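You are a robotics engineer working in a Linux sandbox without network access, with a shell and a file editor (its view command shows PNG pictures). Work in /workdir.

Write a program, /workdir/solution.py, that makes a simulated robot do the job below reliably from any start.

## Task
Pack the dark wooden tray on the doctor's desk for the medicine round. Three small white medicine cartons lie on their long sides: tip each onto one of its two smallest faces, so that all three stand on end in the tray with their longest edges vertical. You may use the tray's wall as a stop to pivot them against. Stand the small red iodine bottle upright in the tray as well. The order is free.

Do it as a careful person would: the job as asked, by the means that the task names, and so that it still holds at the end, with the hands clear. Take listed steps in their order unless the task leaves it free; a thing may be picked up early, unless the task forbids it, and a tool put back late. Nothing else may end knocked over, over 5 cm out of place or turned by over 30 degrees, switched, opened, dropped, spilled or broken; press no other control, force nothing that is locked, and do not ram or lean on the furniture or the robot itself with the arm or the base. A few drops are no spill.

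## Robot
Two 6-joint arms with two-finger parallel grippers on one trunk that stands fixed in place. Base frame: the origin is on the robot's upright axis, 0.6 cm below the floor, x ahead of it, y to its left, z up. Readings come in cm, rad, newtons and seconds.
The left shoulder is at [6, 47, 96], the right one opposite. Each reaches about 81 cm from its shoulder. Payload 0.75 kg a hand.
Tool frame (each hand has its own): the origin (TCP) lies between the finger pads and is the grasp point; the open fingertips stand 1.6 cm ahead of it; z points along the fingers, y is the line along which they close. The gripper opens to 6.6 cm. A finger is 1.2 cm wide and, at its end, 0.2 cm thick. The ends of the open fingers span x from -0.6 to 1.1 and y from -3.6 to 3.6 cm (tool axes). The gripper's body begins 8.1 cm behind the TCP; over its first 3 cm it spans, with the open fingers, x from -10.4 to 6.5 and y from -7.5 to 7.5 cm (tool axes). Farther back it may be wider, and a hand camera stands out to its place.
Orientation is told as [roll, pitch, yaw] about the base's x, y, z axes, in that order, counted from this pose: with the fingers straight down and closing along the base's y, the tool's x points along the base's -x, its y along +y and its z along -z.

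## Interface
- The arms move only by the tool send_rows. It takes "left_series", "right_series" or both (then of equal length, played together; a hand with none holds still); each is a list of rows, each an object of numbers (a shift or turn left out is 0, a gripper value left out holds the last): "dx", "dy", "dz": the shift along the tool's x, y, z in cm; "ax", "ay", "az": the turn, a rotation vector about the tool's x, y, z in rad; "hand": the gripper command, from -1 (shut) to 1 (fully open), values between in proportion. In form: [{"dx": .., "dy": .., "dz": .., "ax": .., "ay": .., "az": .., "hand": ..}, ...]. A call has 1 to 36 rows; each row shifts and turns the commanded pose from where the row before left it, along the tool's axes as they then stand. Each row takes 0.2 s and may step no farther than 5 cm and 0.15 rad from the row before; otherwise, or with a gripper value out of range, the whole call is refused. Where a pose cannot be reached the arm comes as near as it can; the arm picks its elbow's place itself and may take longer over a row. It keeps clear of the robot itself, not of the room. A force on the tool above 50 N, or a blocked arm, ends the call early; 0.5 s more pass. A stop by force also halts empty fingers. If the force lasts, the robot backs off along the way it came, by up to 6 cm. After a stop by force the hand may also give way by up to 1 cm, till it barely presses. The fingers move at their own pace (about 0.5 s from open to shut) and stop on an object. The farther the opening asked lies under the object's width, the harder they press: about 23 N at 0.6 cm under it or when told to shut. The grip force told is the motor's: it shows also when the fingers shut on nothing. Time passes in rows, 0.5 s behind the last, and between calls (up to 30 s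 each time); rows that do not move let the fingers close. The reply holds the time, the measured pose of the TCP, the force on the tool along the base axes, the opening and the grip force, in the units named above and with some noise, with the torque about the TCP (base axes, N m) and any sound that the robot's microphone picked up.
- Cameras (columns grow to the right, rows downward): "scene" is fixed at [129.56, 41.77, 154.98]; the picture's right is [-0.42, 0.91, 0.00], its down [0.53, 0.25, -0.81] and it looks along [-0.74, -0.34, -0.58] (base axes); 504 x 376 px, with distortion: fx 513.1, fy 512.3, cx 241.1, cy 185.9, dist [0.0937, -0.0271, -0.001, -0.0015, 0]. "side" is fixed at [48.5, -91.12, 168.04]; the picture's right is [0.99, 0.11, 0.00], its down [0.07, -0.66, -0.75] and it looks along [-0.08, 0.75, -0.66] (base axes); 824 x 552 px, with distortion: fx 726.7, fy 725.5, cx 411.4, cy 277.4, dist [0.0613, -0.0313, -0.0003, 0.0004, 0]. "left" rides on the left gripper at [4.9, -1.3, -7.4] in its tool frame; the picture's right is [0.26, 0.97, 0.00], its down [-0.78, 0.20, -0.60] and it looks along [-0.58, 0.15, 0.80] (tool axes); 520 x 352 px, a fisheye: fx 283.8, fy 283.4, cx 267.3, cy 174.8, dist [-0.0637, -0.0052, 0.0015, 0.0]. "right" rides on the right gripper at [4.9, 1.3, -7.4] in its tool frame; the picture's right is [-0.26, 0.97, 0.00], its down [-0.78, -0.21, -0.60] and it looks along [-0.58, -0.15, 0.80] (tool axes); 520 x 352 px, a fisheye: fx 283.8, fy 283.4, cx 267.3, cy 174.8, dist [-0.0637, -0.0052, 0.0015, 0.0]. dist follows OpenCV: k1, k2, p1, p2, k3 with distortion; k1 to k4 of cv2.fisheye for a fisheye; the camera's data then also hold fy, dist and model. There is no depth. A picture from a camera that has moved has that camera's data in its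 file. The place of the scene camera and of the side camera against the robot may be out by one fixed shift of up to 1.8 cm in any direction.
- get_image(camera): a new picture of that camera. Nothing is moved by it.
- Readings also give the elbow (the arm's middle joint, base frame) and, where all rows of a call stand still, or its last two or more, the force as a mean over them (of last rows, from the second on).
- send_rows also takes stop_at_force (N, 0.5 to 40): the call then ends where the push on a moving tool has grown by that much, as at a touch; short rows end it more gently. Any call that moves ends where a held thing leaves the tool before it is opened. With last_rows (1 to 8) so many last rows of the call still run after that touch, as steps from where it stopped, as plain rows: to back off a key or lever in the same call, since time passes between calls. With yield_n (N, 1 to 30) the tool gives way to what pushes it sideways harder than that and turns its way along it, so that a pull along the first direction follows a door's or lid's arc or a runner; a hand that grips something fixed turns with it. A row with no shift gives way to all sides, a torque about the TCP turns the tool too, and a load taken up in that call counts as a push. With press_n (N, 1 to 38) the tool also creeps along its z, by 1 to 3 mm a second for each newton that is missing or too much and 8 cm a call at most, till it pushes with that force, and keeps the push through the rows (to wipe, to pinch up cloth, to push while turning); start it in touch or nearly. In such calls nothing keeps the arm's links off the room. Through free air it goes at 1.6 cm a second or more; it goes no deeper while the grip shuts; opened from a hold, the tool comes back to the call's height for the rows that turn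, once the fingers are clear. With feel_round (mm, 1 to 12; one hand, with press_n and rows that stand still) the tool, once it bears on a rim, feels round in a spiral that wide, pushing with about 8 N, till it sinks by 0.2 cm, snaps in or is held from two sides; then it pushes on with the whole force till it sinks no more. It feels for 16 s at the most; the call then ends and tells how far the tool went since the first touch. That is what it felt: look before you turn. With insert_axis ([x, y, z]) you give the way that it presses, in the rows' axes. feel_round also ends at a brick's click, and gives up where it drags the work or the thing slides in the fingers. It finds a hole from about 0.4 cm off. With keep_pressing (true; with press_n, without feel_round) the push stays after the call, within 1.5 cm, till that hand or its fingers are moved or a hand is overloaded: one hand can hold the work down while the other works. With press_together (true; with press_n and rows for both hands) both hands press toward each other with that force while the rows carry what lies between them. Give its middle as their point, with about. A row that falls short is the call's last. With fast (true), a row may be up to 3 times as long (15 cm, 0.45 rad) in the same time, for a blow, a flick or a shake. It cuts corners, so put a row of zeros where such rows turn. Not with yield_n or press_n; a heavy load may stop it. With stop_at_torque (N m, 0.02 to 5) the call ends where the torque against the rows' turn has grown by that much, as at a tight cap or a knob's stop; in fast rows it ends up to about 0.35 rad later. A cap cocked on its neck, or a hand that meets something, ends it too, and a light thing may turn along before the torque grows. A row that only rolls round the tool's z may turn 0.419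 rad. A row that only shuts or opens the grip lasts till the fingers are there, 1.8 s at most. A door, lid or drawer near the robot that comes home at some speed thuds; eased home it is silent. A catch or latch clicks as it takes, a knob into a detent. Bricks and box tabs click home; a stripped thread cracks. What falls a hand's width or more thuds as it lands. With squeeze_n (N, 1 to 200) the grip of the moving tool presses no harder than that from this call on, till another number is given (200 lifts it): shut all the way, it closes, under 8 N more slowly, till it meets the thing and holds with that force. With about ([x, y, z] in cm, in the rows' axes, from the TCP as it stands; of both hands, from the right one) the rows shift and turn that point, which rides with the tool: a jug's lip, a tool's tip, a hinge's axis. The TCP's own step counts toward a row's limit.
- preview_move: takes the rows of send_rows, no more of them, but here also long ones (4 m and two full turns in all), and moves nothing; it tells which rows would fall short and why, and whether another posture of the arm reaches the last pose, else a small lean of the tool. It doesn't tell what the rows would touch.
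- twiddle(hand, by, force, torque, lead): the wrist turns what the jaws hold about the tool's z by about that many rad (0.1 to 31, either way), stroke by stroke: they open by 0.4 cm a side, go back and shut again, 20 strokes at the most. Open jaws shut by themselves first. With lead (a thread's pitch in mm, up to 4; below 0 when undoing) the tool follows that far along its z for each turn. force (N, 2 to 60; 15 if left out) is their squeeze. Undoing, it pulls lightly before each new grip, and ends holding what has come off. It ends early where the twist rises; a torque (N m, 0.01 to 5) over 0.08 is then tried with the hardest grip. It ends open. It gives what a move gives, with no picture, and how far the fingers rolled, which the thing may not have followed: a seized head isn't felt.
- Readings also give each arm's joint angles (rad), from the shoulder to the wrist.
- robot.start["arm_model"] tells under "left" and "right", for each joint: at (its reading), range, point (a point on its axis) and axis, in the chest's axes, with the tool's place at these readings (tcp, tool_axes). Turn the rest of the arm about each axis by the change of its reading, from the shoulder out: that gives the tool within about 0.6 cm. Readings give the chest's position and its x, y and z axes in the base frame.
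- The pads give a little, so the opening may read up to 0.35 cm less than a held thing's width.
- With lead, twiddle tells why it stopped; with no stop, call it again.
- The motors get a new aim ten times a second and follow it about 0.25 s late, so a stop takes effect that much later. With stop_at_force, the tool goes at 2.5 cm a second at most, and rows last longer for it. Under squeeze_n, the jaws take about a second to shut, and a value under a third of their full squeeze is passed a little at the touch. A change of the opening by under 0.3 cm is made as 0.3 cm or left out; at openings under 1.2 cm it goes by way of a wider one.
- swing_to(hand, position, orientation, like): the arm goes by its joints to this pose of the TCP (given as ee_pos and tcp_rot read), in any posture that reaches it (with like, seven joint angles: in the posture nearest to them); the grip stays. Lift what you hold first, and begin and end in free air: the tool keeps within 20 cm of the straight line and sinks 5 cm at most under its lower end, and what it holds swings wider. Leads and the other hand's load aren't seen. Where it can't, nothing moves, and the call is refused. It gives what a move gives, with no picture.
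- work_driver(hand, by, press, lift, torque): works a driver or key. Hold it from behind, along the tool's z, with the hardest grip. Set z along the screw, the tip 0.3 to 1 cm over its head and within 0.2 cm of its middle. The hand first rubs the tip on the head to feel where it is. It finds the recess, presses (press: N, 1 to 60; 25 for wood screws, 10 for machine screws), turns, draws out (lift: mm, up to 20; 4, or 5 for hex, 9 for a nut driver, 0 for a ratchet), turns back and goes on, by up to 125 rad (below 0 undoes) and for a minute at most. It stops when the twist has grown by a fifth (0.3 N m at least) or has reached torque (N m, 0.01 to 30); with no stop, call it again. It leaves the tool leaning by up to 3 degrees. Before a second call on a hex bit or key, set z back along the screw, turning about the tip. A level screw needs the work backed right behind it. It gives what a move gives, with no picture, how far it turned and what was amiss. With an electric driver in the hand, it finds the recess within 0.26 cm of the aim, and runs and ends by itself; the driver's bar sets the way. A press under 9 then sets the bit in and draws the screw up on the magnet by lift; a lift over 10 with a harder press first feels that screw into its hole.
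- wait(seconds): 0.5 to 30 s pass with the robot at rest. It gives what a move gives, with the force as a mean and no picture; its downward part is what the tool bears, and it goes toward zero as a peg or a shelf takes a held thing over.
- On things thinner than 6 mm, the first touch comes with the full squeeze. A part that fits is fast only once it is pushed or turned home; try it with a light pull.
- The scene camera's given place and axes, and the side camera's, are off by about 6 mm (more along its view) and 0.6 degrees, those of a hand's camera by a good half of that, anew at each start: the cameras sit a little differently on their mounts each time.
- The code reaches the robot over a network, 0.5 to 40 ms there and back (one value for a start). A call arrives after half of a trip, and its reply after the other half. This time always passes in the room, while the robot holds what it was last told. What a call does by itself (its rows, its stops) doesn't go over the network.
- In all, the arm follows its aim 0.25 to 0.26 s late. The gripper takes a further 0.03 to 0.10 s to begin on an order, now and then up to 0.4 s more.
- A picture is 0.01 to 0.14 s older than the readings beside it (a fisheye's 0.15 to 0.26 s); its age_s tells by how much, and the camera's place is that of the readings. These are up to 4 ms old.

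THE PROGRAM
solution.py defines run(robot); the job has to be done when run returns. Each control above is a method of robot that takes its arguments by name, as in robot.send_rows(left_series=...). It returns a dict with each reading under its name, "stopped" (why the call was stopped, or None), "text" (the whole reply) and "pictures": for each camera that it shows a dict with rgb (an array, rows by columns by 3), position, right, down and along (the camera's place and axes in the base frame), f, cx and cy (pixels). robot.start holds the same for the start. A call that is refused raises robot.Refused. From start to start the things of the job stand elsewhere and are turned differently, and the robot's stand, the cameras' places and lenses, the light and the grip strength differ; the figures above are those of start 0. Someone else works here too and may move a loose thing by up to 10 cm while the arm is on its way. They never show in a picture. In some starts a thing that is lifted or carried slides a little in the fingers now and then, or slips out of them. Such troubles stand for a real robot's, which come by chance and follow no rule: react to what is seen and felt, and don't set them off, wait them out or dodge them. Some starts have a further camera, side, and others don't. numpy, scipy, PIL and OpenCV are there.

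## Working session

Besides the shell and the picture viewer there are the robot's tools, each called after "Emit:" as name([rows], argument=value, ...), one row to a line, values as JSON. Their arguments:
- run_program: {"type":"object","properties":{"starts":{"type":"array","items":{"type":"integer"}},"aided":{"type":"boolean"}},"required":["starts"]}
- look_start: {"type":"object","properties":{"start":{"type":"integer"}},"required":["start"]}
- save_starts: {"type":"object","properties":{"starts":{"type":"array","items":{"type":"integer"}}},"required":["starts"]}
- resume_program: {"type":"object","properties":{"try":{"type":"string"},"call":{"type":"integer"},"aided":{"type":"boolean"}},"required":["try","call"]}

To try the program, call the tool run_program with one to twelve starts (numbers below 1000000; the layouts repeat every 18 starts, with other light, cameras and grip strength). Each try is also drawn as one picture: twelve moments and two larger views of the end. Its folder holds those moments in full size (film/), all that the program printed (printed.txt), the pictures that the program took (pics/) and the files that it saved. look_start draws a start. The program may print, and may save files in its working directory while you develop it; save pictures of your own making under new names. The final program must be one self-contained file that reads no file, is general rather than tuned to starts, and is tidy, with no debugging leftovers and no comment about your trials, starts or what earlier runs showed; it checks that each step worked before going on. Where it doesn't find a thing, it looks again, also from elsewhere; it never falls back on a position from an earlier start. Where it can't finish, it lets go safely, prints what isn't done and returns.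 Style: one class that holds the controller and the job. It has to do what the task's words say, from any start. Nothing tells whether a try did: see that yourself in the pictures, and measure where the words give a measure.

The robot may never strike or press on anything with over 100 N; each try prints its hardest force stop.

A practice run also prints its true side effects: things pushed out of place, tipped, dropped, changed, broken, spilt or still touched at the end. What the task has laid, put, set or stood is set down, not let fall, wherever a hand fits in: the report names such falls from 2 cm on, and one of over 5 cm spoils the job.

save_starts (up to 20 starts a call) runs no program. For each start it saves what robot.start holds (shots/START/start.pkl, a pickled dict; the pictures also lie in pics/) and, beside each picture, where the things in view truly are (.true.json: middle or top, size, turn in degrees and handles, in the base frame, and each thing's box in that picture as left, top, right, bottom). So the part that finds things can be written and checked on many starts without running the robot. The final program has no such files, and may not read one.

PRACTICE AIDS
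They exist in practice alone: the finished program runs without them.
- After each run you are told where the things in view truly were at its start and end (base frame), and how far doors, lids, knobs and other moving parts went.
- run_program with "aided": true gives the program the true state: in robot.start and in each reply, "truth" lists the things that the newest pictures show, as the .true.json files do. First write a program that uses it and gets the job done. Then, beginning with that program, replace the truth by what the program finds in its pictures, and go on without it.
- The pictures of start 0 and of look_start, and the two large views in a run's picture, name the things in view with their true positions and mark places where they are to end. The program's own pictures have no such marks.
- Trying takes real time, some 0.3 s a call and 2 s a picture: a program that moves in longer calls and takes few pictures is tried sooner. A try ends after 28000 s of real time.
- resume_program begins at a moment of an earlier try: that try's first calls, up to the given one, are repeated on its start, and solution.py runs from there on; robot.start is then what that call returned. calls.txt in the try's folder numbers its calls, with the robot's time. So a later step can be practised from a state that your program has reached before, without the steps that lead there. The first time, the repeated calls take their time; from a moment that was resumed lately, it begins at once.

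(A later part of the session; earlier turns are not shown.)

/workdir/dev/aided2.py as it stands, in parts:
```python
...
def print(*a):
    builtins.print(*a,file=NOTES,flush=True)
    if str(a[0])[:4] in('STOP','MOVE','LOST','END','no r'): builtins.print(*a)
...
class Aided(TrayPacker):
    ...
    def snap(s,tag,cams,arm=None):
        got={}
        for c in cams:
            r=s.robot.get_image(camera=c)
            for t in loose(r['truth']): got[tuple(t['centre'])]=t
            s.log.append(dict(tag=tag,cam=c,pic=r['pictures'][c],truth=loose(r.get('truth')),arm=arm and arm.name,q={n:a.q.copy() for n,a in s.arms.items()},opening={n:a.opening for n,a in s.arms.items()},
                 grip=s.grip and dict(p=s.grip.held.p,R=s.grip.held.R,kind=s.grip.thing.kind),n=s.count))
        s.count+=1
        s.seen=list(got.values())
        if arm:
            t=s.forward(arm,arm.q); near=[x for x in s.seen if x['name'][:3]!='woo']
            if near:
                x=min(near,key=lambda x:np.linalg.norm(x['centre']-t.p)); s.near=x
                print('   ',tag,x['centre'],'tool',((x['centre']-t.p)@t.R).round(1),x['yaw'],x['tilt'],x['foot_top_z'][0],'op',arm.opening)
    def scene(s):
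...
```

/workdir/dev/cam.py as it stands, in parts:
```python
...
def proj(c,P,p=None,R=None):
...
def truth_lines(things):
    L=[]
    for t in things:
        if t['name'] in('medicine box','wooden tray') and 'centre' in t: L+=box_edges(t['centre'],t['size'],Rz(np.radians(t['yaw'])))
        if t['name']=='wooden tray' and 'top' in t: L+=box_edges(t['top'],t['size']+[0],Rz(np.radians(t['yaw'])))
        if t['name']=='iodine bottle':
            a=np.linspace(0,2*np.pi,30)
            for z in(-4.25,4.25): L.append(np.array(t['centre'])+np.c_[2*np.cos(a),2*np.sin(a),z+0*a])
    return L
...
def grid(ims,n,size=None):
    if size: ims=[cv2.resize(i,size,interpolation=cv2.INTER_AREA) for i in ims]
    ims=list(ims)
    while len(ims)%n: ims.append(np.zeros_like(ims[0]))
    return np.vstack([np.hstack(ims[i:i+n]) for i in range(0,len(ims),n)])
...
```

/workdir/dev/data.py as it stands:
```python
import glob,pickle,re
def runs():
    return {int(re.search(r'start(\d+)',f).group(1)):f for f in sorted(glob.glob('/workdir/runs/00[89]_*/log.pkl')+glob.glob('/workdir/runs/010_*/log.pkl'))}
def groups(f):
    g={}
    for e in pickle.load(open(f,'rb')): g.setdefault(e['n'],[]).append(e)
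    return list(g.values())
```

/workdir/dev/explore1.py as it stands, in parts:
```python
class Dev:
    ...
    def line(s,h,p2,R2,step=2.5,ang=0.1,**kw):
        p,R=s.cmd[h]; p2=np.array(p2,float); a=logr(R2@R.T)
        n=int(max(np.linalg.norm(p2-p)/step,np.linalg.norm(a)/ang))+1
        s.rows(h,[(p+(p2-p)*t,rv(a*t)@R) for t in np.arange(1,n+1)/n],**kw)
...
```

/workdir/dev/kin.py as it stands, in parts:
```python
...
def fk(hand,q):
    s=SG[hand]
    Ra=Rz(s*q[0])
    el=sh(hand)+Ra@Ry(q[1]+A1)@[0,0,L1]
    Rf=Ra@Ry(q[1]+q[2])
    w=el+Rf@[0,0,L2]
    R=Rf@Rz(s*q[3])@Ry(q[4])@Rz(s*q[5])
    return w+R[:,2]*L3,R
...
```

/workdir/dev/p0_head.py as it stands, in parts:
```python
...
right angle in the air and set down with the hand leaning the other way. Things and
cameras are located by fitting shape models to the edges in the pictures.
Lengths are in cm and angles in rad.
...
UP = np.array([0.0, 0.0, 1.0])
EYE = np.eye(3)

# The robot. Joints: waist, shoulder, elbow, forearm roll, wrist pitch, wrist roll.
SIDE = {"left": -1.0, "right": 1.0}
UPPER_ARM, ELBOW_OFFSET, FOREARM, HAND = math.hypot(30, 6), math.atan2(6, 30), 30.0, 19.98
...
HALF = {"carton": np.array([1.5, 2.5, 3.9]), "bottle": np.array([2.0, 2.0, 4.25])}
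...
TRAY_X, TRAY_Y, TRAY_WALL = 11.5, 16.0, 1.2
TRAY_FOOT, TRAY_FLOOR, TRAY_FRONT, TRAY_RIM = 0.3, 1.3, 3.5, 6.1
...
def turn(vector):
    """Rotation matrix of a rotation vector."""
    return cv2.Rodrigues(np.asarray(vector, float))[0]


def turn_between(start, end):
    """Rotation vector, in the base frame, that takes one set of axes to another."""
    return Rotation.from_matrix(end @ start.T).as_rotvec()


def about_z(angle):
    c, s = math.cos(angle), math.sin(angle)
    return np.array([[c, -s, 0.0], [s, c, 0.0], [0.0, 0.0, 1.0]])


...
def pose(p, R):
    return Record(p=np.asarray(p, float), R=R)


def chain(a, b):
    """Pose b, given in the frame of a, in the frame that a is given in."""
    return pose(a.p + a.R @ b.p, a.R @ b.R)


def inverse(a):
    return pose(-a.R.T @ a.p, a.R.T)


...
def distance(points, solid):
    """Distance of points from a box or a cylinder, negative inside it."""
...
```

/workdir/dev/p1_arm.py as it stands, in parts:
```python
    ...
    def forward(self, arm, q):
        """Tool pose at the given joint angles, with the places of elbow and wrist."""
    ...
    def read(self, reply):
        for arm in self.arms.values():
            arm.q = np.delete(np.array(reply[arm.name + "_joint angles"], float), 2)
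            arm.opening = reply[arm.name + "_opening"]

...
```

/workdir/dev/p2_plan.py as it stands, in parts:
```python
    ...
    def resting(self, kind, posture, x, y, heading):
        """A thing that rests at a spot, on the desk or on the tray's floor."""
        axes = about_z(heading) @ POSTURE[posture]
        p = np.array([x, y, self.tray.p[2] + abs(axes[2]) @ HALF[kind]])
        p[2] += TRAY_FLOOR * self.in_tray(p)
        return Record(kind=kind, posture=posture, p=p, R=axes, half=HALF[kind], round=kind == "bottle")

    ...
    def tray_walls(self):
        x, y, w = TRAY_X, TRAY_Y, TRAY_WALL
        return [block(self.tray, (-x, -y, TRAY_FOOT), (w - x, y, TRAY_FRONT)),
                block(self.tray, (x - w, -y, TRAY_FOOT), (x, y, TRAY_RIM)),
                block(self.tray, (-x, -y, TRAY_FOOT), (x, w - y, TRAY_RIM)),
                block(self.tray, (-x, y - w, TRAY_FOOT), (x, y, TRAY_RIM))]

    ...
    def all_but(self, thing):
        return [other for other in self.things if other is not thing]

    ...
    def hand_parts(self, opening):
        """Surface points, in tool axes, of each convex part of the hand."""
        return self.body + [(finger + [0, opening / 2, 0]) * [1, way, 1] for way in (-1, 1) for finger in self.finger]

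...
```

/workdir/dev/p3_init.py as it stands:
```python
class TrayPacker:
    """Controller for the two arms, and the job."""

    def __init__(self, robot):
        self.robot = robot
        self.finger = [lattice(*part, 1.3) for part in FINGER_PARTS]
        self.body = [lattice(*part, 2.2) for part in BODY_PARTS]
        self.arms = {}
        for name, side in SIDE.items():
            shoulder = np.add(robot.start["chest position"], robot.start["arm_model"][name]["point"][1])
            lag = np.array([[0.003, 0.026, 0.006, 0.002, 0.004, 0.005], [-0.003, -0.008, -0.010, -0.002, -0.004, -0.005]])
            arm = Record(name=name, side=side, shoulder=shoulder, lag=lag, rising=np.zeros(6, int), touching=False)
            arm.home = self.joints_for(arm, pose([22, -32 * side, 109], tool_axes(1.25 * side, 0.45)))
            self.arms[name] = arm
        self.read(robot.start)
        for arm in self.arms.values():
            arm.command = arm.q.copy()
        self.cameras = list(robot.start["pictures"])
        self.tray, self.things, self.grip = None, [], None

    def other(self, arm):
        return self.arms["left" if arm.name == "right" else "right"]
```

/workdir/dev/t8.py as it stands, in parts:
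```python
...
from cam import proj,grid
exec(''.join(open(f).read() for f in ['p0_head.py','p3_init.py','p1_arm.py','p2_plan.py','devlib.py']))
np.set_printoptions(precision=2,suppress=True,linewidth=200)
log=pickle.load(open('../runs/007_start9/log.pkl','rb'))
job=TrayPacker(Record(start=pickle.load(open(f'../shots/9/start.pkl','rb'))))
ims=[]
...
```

View /workdir/v/a.png

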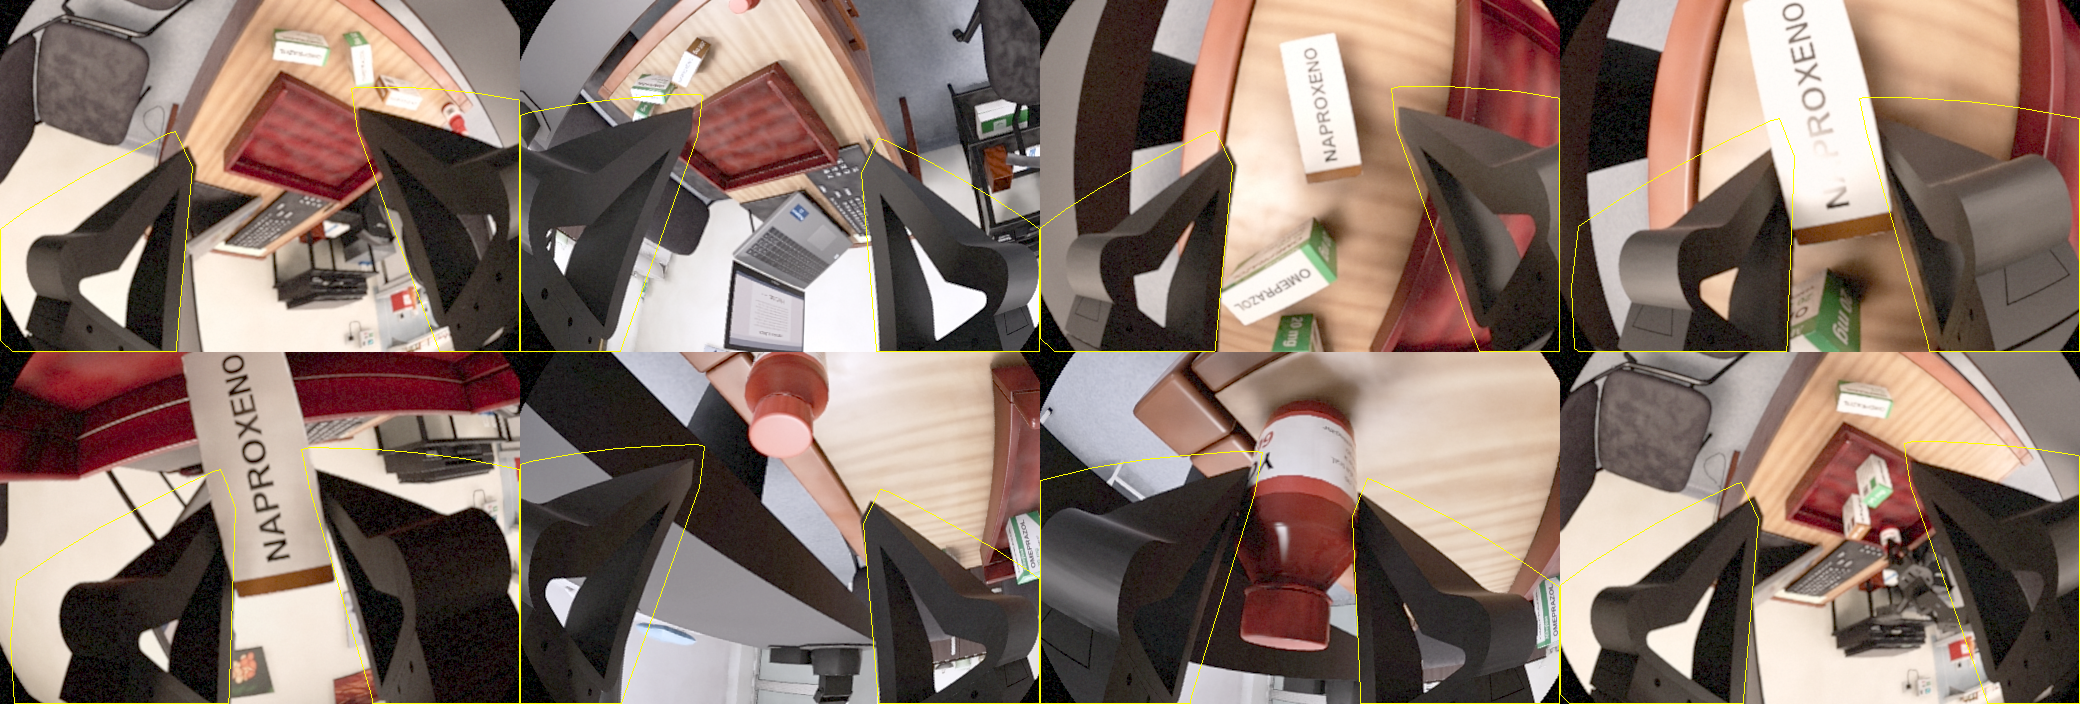

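```bash
cd /workdir/dev && python - <<'E'
from cam import *
from data import *
R=runs(); ims=[]
def crop(e,name,k=None):
    t=[t for t in e['truth'] if t['name']==name][0]; u=proj(e['pic'],np.vstack(truth_lines([t]))); l,tp=u.min(0); r,b=u.max(0)
    cx,cy,s=(l+r)/2,(tp+b)/2,max(r-l,b-tp)*(0.6 if name[0]=='w' else 0.8)
    M=np.array([[250/s,0,250-cx*250/s],[0,250/s,200-cy*250/s]])
    im=cv2.warpAffine(e['pic']['rgb'][:,:,::-1],M,(500,400),flags=cv2.INTER_CUBIC)
    return (255*(im/255)**0.7).astype(np.uint8)
for s,c in((3,'side'),(6,'side'),(11,'scene'),(13,'scene'),(4,'left'),(4,'right'),(12,'left'),(12,'scene')):
    e=[e for e in groups(R[s])[0] if e['cam']==c][0]; ims.append(crop(e,'wooden tray'))
for s in (3,7):
  for g in groups(R[s]):
    for e in g:
        if e['tag'] in('hover','near') and e['cam']==e['arm']:
            t=fk(e['arm'],e['q'][e['arm']])[0]; x=min(e['truth'],key=lambda x:np.linalg.norm(x['centre']-t))
            if x['name'][0]=='i': ims.append(crop(e,'iodine bottle'))
cv2.imwrite('../v/a.png',grid(ims,4))
E
```

```text
(no output)
```

View /workdir/v/a.png

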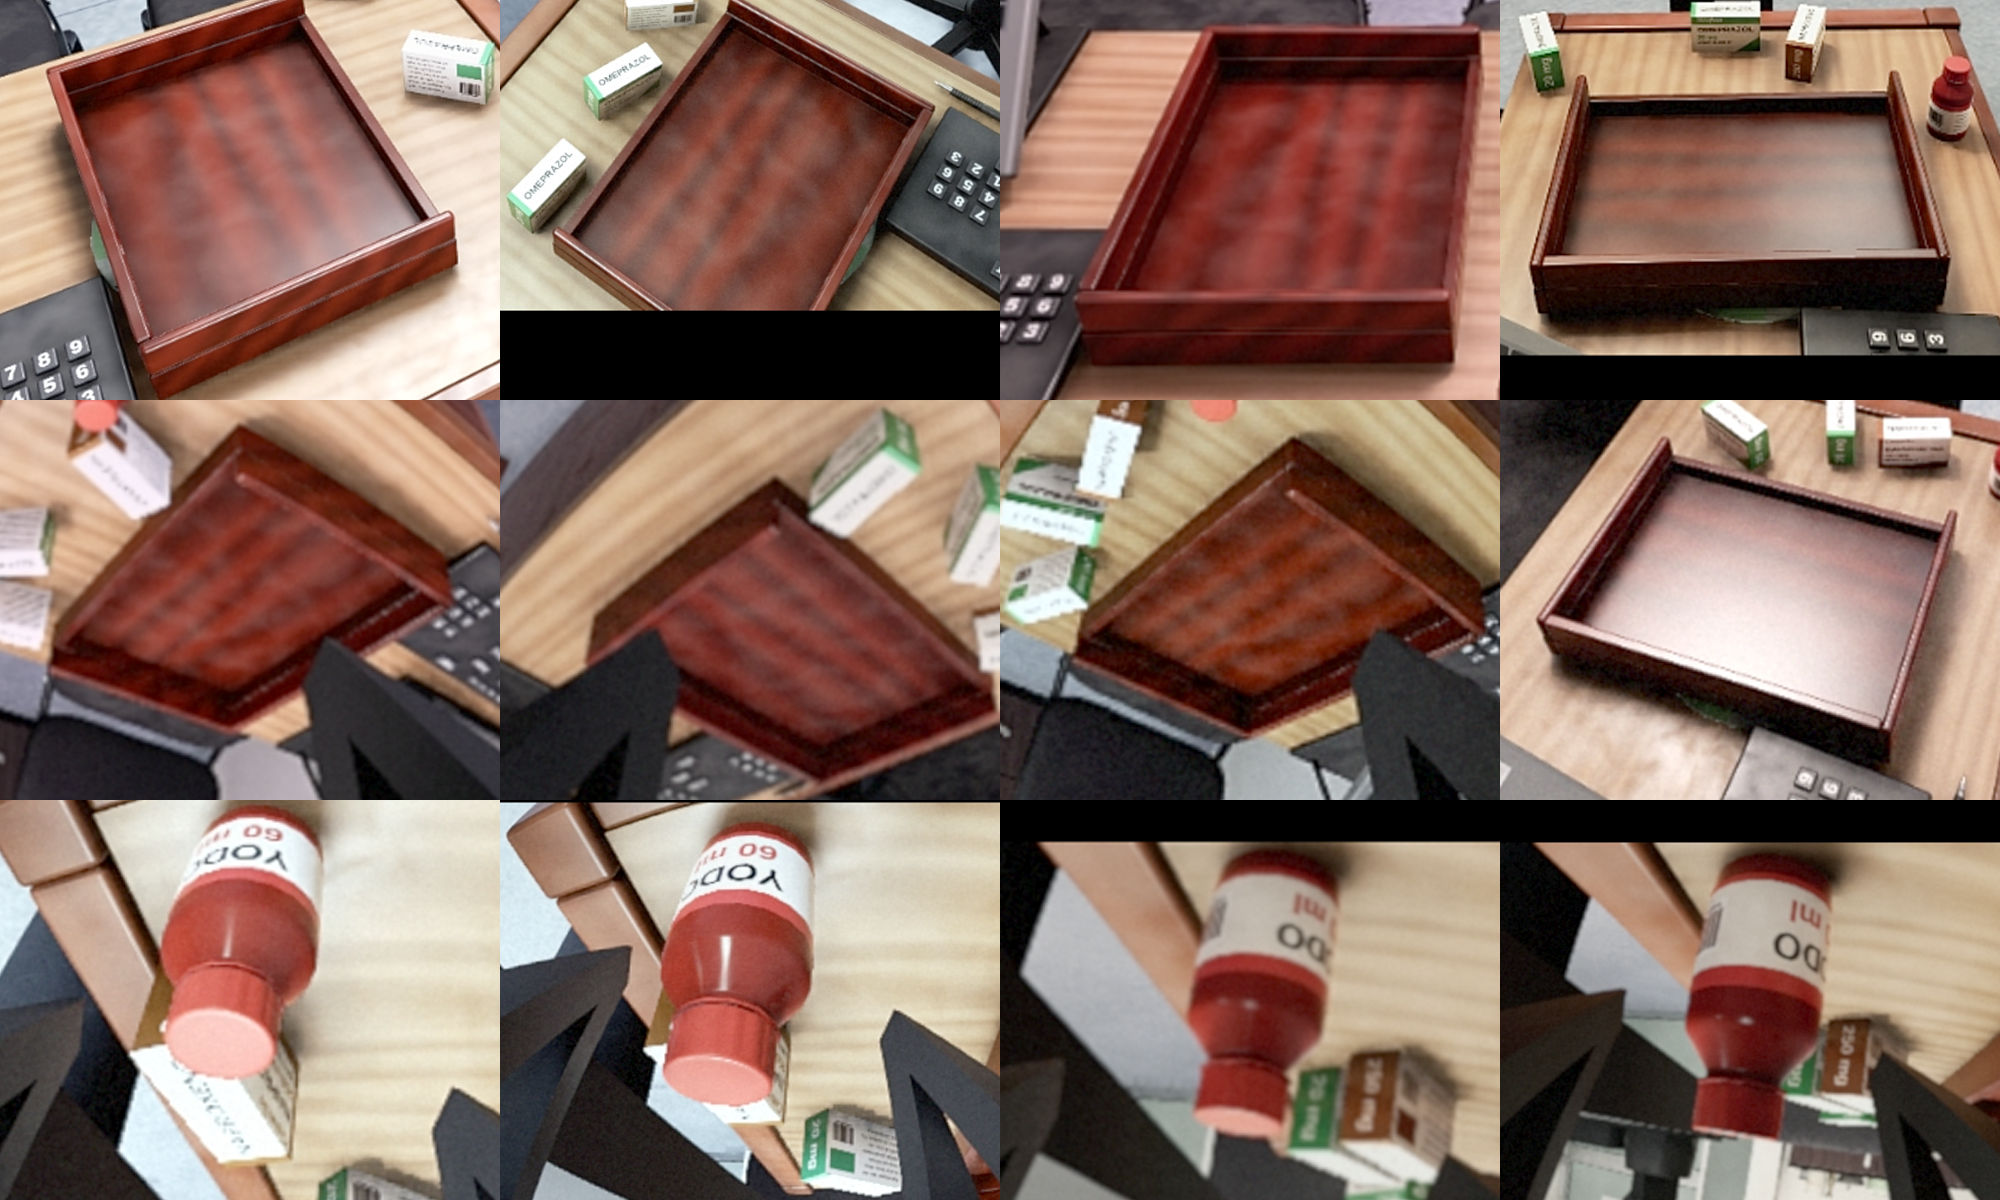

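```bash
cd /workdir/dev && cat > p0b_shapes.py <<'E'
def prism(corners, rings, spacing, creased):
    """Edge and surface samples of a shape made by stacking scaled copies of a polygon.

    Each ring is (scale, z, paint of the band above it). An edge sample has the normals of both its faces;
    where it is not sharp, it shows only as an outline.
    """
    grid = np.array([[(x * scale, y * scale, z) for x, y in corners] for scale, z, _ in rings])
    after = np.roll(grid, -1, axis=1)
    normals = np.cross(after[1:] - grid[:-1], grid[1:] - after[:-1])
    normals /= np.linalg.norm(normals, axis=2, keepdims=True)

    def steps(a, b):
        count = max(round(np.linalg.norm(b - a) / spacing), 1)
        return (np.arange(count) + 0.5) / count

    edges, skin = [], []
    for i, j in itertools.product(range(len(rings) - 1), range(len(corners))):
        a, b, c, d, normal = grid[i, j], after[i, j], grid[i + 1, j], after[i + 1, j], normals[i, j]
        if i > 0:
            sharp = rings[i][2] != rings[i - 1][2] or normal @ normals[i - 1, j] < 0.5
            edges += [(a + t * (b - a), b - a, normal, normals[i - 1, j], sharp) for t in steps(a, b)]
        if rings[i][1] != rings[i + 1][1]:
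            edges += [(a + t * (c - a), c - a, normal, normals[i, j - 1], creased) for t in steps(a, c)]
        skin += [((1 - s) * (a + t * (b - a)) + s * (c + t * (d - c)), normal, rings[i][2])
                 for s in steps(a + b, c + d)[::1] for t in steps((a + c) / 2, (b + d) / 2)]
    points, tangents, one, two, sharp = map(np.array, zip(*edges))
    return Record(points=points, tangents=tangents / np.linalg.norm(tangents, axis=1, keepdims=True),
                  faces=np.array([one, two]), sharp=sharp)


def rectangle(x, y):
    return [(x, y), (-x, y), (-x, -y), (x, -y)]


def shapes():
    x, y, z = HALF["carton"]
    carton = prism(rectangle(x, y), [(0, -z, 1), (1, -z, 0), (1, z, 1), (0, z, 1)], 0.9, True)
    radius, _, z = HALF["bottle"]
    circle = [(radius * math.cos(a), radius * math.sin(a)) for a in np.arange(16) * math.pi / 8]
    bottle = prism(circle, [(0, -z, 2), (1, -z, 2), (1, 0.7 - z, 0), (1, 3.9 - z, 2), (1, 5.3 - z, 2), (0.62, 6.6 - z, 2),
                            (0.65, z, 2), (0, z, 2)], 0.9, False)
    tray = prism(rectangle(TRAY_X, TRAY_Y), [(0, TRAY_FOOT, 3), (1, TRAY_FOOT, 3), (1, TRAY_RIM, 3), (0, TRAY_RIM, 3)],
                 1.5, False)
    tray.sharp[:] = False
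    tray.points[(tray.points[:, 2] > TRAY_RIM - 0.01) & (tray.points[:, 0] < 0.01 - TRAY_X), 2] = TRAY_FRONT
    return {"carton": carton, "bottle": bottle, "tray": tray}


def project(view, points):
    """Pixels at which a camera sees points."""
    x, y, z = np.moveaxis((points - view.p) @ view.R, -1, 0)
    lens, k = view.lens, view.lens["dist"]
    if lens["model"] == "fisheye":
        radius = np.hypot(x, y) + 1e-6
        angle = np.arctan2(radius, z)
        s = np.minimum(angle, 1.3) ** 2
        scale = angle * (1 + s * (k[0] + s * (k[1] + s * (k[2] + s * k[3])))) / radius
        x, y = x * scale, y * scale
    else:
        x, y = x / np.maximum(z, 1), y / np.maximum(z, 1)
        s = np.minimum(x * x + y * y, 1)
        scale = 1 + s * (k[0] + s * (k[1] + s * k[4]))
        x, y = (x * scale + 2 * k[2] * x * y + k[3] * (s + 2 * x * x),
                y * scale + 2 * k[3] * x * y + k[2] * (s + 2 * y * y))
    return np.stack([lens["f"] * x + lens["cx"], lens["fy"] * y + lens["cy"]], -1)


def sample(image, pixels):
    """Values of an image at pixel places; zero outside it."""
    flat = pixels.reshape(-1, 2).astype(np.float32)
    padded = np.resize(flat, (len(flat) // 512 + 1, 512, 2))
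    values = cv2.remap(image, padded, None, cv2.INTER_LINEAR).reshape(-1, *image.shape[2:])
    return values[:len(flat)].reshape(pixels.shape[:-1] + image.shape[2:])


def tether(body, anchor, shift, twist):
    """Declare how far, along and about an anchor's axes, a body may truly be from where it is now."""
    body.anchor, body.expected = anchor, chain(inverse(anchor), body)
    body.slack = np.r_[np.broadcast_to(shift, 3), np.broadcast_to(twist, 3)]
    return body


E
cat > p5_vision.py <<'E'
    # ------------------------------------------------------------------ pictures

    def take_view(self, name):
        picture = self.robot.get_image(camera=name)["pictures"][name]
        red, green, blue = np.moveaxis(np.log(cv2.GaussianBlur(picture["rgb"].astype(np.float32), (0, 0), 0.7) + 25), -1, 0)
        view = Record(name=name, lens=picture, p=np.array(picture["position"], float),
                      R=np.c_[picture["right"], picture["down"], picture["along"]],
                      colour=np.dstack([(red + green + blue) / 3, 1.5 * (red - green), 2 * (green - blue)]))
        view.free = self.free_of_robot(view)
        return view

    def free_of_robot(self, view):
        """Mask of the pixels that show neither the robot nor the rim of the lens."""
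        free = np.zeros(view.colour.shape[:2], np.uint8)
        free[3:-3, 3:-3] = 1
        for arm in self.arms.values():
            tool = self.forward(arm, arm.q)
            parts = [tool.p + part @ tool.R.T for part in self.hand_parts(arm.opening)]
            if arm.name == view.name:
                parts = parts[len(self.body):]
            else:
                joints = [arm.shoulder - 15 * UP, arm.shoulder, tool.elbow, tool.wrist]
                parts += [np.vstack([a + 5.5 * BALL, b + 5.5 * BALL]) for a, b in zip(joints, joints[1:])]
                parts = [(part[:, None] + 1.2 * BALL).reshape(-1, 3) for part in parts]
            for part in parts:
                cv2.fillConvexPoly(free, cv2.convexHull(project(view, part).clip(-3000, 3000).astype(np.int32)), 0)
        return free.astype(np.float32)

    def in_sight(self, view, points, thing):
        """Which points on a thing are in the picture, and hidden neither by the robot nor by other things."""
        seen = sample(view.free, project(view, points)) > 0.99
        rays = view.p - points[seen]
        rays = points[seen, None] + np.arange(0.6, 14, 0.6)[:, None] * (rays / np.linalg.norm(rays, axis=1)[:, None])[:, None]
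        for solid in self.all_but(thing):
            seen[seen], rays = (clear := distance(rays, solid).min(axis=1, initial=9) > 0.3), rays[clear]
        for solid in self.tray_walls():
            seen[seen], rays = (clear := distance(rays, solid).min(axis=1, initial=9) > -0.1), rays[clear]
        return seen

    def edges(self, view, thing):
        """Points on the edges of a thing that a camera sees, with their pixels and the normals there."""
        shape = self.shapes[thing.kind]
        points = thing.p + shape.points @ thing.R.T
        facing = (shape.faces @ thing.R.T * (view.p - points)).sum(axis=2) > 0
        shown = np.where(shape.sharp, facing.any(axis=0), facing[0] != facing[1])
        shown[shown] = self.in_sight(view, points[shown], thing)
        points, tangents = points[shown], shape.tangents[shown] @ thing.R.T
        pixels = project(view, points)
        rates = np.stack([project(view, points + 0.01 * axis) - pixels for axis in EYE], -1) / 0.01
        along = np.einsum("nij,nj->ni", rates, tangents)
        length = np.linalg.norm(along, axis=1) + 1e-6
        normals = along[:, ::-1] * [1, -1] / length[:, None]
        scale = view.lens["f"] / np.linalg.norm(view.p - points, axis=1)
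        return Record(points=points, pixels=pixels, normals=normals, rates=np.einsum("ni,nij->nj", normals, rates),
                      scale=scale, weights=np.minimum(length / scale, 1))

    @staticmethod
    def edge_offsets(view, edges, reach):
        """Offsets in pixels from model edges to the likeliest colour steps near them, and the steps' clearness."""
        width = np.hypot(1.2, reach * edges.scale)[:, None]
        offsets = width * np.linspace(-2.5, 2.5, 25)
        gap = np.maximum(0.25 * width, 1.0)
        across, along = edges.normals[:, None], (edges.normals[:, ::-1] * [1, -1] * edges.scale[:, None])[:, None]
        middle = edges.pixels[:, None] + offsets[..., None] * across
        step = np.mean([sample(view.colour, middle + shift * along + gap[..., None] * across)
                        - sample(view.colour, middle + shift * along - gap[..., None] * across)
                        for shift in (-0.4, -0.2, 0, 0.2, 0.4)], axis=0)
        step = np.linalg.norm(step, axis=2) * (sample(view.free, middle) > 0.99)
        before, peak, after = step[:, :-2], step[:, 1:-1], step[:, 2:]
        clearness = (peak >= np.maximum(before, after)) * peak ** 2 / (peak ** 2 + 0.25 ** 2)
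        likely = clearness * np.exp(-0.5 * (offsets[:, 1:-1] / width) ** 2)
        best = np.arange(len(peak)), likely.argmax(axis=1)
        nudge = (after - before)[best] / np.maximum(2 * (2 * peak - before - after)[best], 1e-6)
        return offsets[:, 1:-1][best] + nudge.clip(-0.5, 0.5) * width[:, 0] * 5 / 24, likely[best]

    def fit(self, views, things, reaches):
        """Adjust things, cameras and what they are tethered to, so that model edges meet the pictures' edges."""
        bodies = list(views) + list(things)
        for body in bodies:
            if hasattr(body.anchor, "anchor") and not any(body.anchor is other for other in bodies):
                bodies.append(body.anchor)
        columns = {id(body): slice(6 * i, 6 * i + 6) for i, body in enumerate(bodies)}

        def equations(points, rates, body, other):
            rows = np.zeros((len(points), 6 * len(bodies)))
            for sign, member in ((1, body), (-1, other)):
                if id(member) in columns:
                    rows[:, columns[id(member)]] = sign * np.c_[rates[:, :3], rates[:, 3:] + np.cross(points - member.p, rates[:, :3])]
            return rows

        for reach in reaches:
            rows, misses = [], []
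            for body in bodies:
                axes, expected = body.anchor.R.T, chain(body.anchor, body.expected)
                rates = np.kron(np.eye(2), axes) / body.slack[:, None]
                rows.append(equations(np.tile(body.p, (6, 1)), rates, body, body.anchor))
                misses.append(rates @ np.r_[expected.p - body.p, turn_between(body.R, expected.R)])
            for view, thing in itertools.product(views, things):
                edges = self.edges(view, thing)
                if len(edges.points):
                    offsets, clearness = self.edge_offsets(view, edges, reach)
                    weights = np.sqrt(clearness * edges.weights) / np.hypot(2.0, 0.15 * edges.scale)
                    rows.append(equations(edges.points, np.c_[edges.rates, 0 * edges.rates] * weights[:, None], thing, view))
                    misses.append(offsets * weights)
            rows = np.vstack(rows)
            steps = np.linalg.solve(rows.T @ rows, rows.T @ np.concatenate(misses))
            for body in bodies:
                step = steps[columns[id(body)]]
                body.p, body.R = body.p + step[:3], turn(step[3:]) @ body.R
E
python - <<'E'
s=open('p0_head.py').read()
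s=s.replace("EYE = np.eye(3)\n","EYE = np.eye(3)\nBALL = np.array([way for way in itertools.product((-1, 0, 1), repeat=3) if any(way)], float)\nBALL /= np.linalg.norm(BALL, axis=1, keepdims=True)\n")
open('p0_head.py','w').write(s)
s=open('p3_init.py').read()
s=s.replace("        self.arms = {}\n","        self.shapes = shapes()\n        self.arms = {}\n")
open('p3_init.py','w').write(s)
E
cat > lab.py <<'E'
import os; os.environ['OMP_NUM_THREADS']='1'; os.environ['OPENBLAS_NUM_THREADS']='1'
import pickle,time,sys
from data import *
from cam import grid
import cv2; cv2.setNumThreads(1)
PARTS=['p0_head.py','p0b_shapes.py','p3_init.py','p1_arm.py','p2_plan.py','p5_vision.py']+[f for f in ['p6_job.py'] if os.path.exists(f)]
exec(''.join(open(f).read()+('\n' if f[1] in '1235' else '') for f in PARTS))
np.set_printoptions(precision=2,suppress=True,linewidth=200)
START=pickle.load(open('../shots/9/start.pkl','rb'))
BASE=pose(np.zeros(3),EYE)
class Fake:
    start=START
    def get_image(s,camera): return {'pictures':{camera:s.pics[camera]}}
def new_job(): return TrayPacker(Fake())
def load(job,g,cams=None):
    job.robot.pics={e['cam']:e['pic'] for e in g if cams is None or e['cam'] in cams}
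    job.cameras=list(job.robot.pics)
    for n,a in job.arms.items(): a.q=g[0]['q'][n]; a.opening=g[0]['opening'][n]
def truth(g): return list({tuple(t['centre']):t for e in g for t in e['truth']}.values())
def true_scene(job,g):
    seen=truth(g); T=[t for t in seen if t['name']=='wooden tray']
    if T: job.tray=pose(np.array(T[0]['centre'])-[0,0,3.2],about_z(math.radians(T[0]['yaw']+90))); job.tray.kind='tray'
    job.things=[]
    for t in seen:
        h=t['foot_top_z'][1]-t['foot_top_z'][0]; yaw=math.radians(t['yaw'])
        if t['name']=='medicine box': job.things.append(job.resting('carton','end' if h>7 else 'side' if h>4.3 else 'flat',*t['centre'][:2],yaw))
        if t['name']=='iodine bottle': job.things.append(job.resting('bottle','end' if h>7 else 'side',*t['centre'][:2],yaw))
def show(job,view,things,size=(520,380),zoom=True,k=3):
    im=cv2.resize(view.lens['rgb'][:,:,::-1],None,fx=k,fy=k,interpolation=cv2.INTER_CUBIC); im=(255*(im/255)**0.75).astype(np.uint8); U=[]
    im[cv2.resize(view.free,None,fx=k,fy=k)<0.5,0]=120
    for t in things:
        e=job.edges(view,t); U.append(e.pixels)
        for u,n,sc in zip(e.pixels,e.normals,e.scale):
            d=n[::-1]*[1,-1]*0.3*sc
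            a,b=((u-d+0.5)*k-0.5)*16,((u+d+0.5)*k-0.5)*16
            cv2.line(im,tuple(a.astype(int).tolist()),tuple(b.astype(int).tolist()),(255,255,0) if t.kind!='carton' else (255,0,255),1,cv2.LINE_AA,4)
    U=np.vstack(U)*k if U else []
    if zoom and len(U):
        c=(U.min(0)+U.max(0))/2; s=min(np.array(size)/(np.ptp(U,axis=0)+60))
        if s<1: im=cv2.GaussianBlur(im,(0,0),0.35/s)
        return cv2.warpAffine(im,np.array([[s,0,size[0]/2-c[0]*s],[0,s,size[1]/2-c[1]*s]]),size)
    return cv2.resize(im,size,interpolation=cv2.INTER_AREA)
E
cat > t9.py <<'E'
from lab import *
R=runs(); ims=[]; out={}
for s in R:
    g=groups(R[s])[0]; job=new_job(); load(job,g); true_scene(job,g)
    t0=time.time()
    views=[job.take_view(c) for c in job.cameras]
    tether(job.tray,BASE,1e-3,1e-4)
    for t in job.things: tether(t,job.tray,1e-3,1e-4)
    for v in views:
        if v.name in SIDE:
            tool=tether(job.forward(job.arms[v.name],job.arms[v.name].q),BASE,1.0,0.06); tether(v,tool,0.25,0.006)
        else: tether(v,BASE,1.5,0.012)
    job.fit(views,[job.tray]+job.things,[2,2,2,1.5,1.5,1,1,1,0.7,0.7,0.5,0.5,0.3,0.3,0.2,0.2,0.1,0.1])
    print(s,f'{time.time()-t0:.1f}',*[f"{v.name[:2]} {(b:=v.anchor if v.name in SIDE else v).p-b.expected.p} {np.degrees(turn_between(b.expected.R,b.R)).round(1)}" for v in views])
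    if str(s) in sys.argv[1:]: ims+=[show(job,v,[job.tray]+job.things) for v in views]
cv2.imwrite('../v/a.png',grid(ims,4))
E
python t9.py 0 4 12
```

```text
0 0.6 sc [-0.75 -0.69 -0.08] [-0.3 -0.2 -0.1] ri [-0.27  0.54  0.8 ] [1.4 0.3 0.5] le [-0.29  0.08  1.2 ] [-0.6  0.6 -3.1] si [-1.14 -2.65  1.84] [-0.4 -0.7 -0.3]
2 0.6 sc [-0.56 -0.5   0.13] [ 0.5 -0.2 -0.1] ri [-0.26  0.15  0.79] [-1.3  0.   3.1] le [ 1.61 -2.97  0.03] [2.  2.1 0.8] si [-0.08 -0.22 -0.41] [-0.1 -0.3  0.1]
3 0.6 sc [-0.21 -0.23  0.04] [-0.2 -0.1  0.3] ri [-0.84  0.97 -0.5 ] [-1.6 -0.3  0.1] le [ 1.08 -0.14 -0.48] [-1.6  1.6  2.2] si [-0.23  0.5  -0.7 ] [-0.3 -0.5 -0.1]
4 0.6 sc [-0.11  0.12 -0.26] [-0.4 -0.8 -0.4] ri [-0.12 -0.57  0.11] [-0.7 -0.5  0.3] le [-0.83  0.88  1.02] [-1.3 -2.2 -0.6] si [-0.28 -0.55  0.39] [-0.1 -0.3 -0.3]
5 0.5 sc [ 0.77  0.86 -0.84] [ 0.  -0.2 -0.4] ri [0.16 0.46 0.59] [ 0.6  0.2 -1.3] le [-0.18 -0.05  0.67] [-2.   0.1  1.9] si [-0.24  0.19  0.24] [ 0.3 -0.1  0.2]
6 0.6 sc [ 0.18  0.9  -0.48] [-0.1 -0.5  0.2] ri [-0.1  -0.02  0.06] [-2.   1.7  0.5] le [-0.31  0.26  0.67] [ 1.9 -2.  -0.5] si [-0.46  0.58 -0.1 ] [-0.  -0.8  0.2]
7 0.6 sc [-1.89  0.16 -0.2 ] [ 0.  -0.1  0.3] ri [0.5  0.73 0.09] [-1.2 -2.2 -1.6] le [-0.29  0.14  0.74] [ 0.1 -2.  -1.8] si [-0.53 -0.08 -0.94] [ 0.1 -0.3 -0.2]
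8 0.6 sc [0.88 0.03 0.3 ] [ 0.1 -0.6  0. ] ri [ 0.15 -0.11  0.18] [-3.8 -0.3  2.4] le [-1.01  1.1  -0.12] [0.6 2.3 0. ] si [ 0.41 -0.28 -0.83] [-0.2 -0.2 -0.5]
10 0.6 sc [1.79 0.85 1.41] [-0.1  0.4  0.3] ri [-0.1   0.07  0.64] [ 0.4  0.7 -1. ] le [0.07 0.13 0.3 ] [ 0.6  0.2 -1.3] si [-0.31  0.6   1.88] [-0.5 -1.  -0.3]
11 0.6 sc [ 1.47 -0.61 -0.41] [ 0.3 -0.6  0. ] ri [0.49 0.21 0.26] [-3.9 -3.4  3. ] le [-0.25  0.73  0.75] [ 1.9 -1.5 -1.7] si [ 0.4   0.47 -0.39] [-0.3 -0.5 -0.2]
12 0.6 sc [-0.85  0.53 -1.05] [-0.3 -0.3  0. ] ri [-0.12  0.19 -0.33] [-1.7 -0.9  0.9] le [-2.19  2.48  1.59] [-1.7  1.4  1.3] si [-1.39  0.06  1.31] [-1.  -1.3 -0.1]
13 0.6 sc [-0.43  0.66 -1.11] [-0.2 -0.3 -0.4] ri [-0.15  2.18 -0.86] [-0.5  0.1 -2.7] le [0.32 0.14 0.83] [-2.   2.4  1. ] si [0.38 1.19 0.08] [-0.1 -0.4 -0.2]
14 0.6 sc [-1.23 -0.27 -0.27] [-0.5 -1.   0.2] ri [-0.84 -4.95  0.25] [5.1 0.3 0.6] le [-0.43  0.76  0.32] [ 0.3 -3.9 -0.5] si [-0.02 -0.45  1.5 ] [-0.  -1.   0.2]
15 0.6 sc [-0.88  0.31 -0.95] [-0.1 -0.1  0.3] ri [0.03 0.7  0.43] [-0.6  1.5 -1.4] le [0.72 0.27 2.05] [-0.8  2.7 -0.1] si [-0.63  0.14  0.35] [-0.1 -0.3  0. ]
16 0.6 sc [-0.52  1.09 -0.66] [ 0.   0.1 -0.4] ri [0.27 0.   0.22] [-1.3  1.4 -1.3] le [ 0.38 -0.02  0.02] [-2.5  2.5  3.5] si [-0.04  1.05 -1.32] [-0.4 -0.4  0.1]
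17 0.6 sc [ 0.56  0.87 -0.72] [ 0.1 -0.3  0.2] ri [0.15 0.48 0.64] [ 0.2  1.4 -1.3] le [0.52 0.16 0.6 ] [0.2 0.2 1.7] si [-0.71  0.61  0.31] [-0.5 -1.2  0.2]
19 0.6 sc [0.43 0.57 0.06] [ 0.4 -0.1 -0. ] ri [-0.17 -1.59 -0.55] [-1.  -0.1  2.8] le [-0.41  0.58  0.49] [-0.6  2.7  1.9] si [-0.07  1.07  0.85] [-0.1  0.1 -0.1]
```

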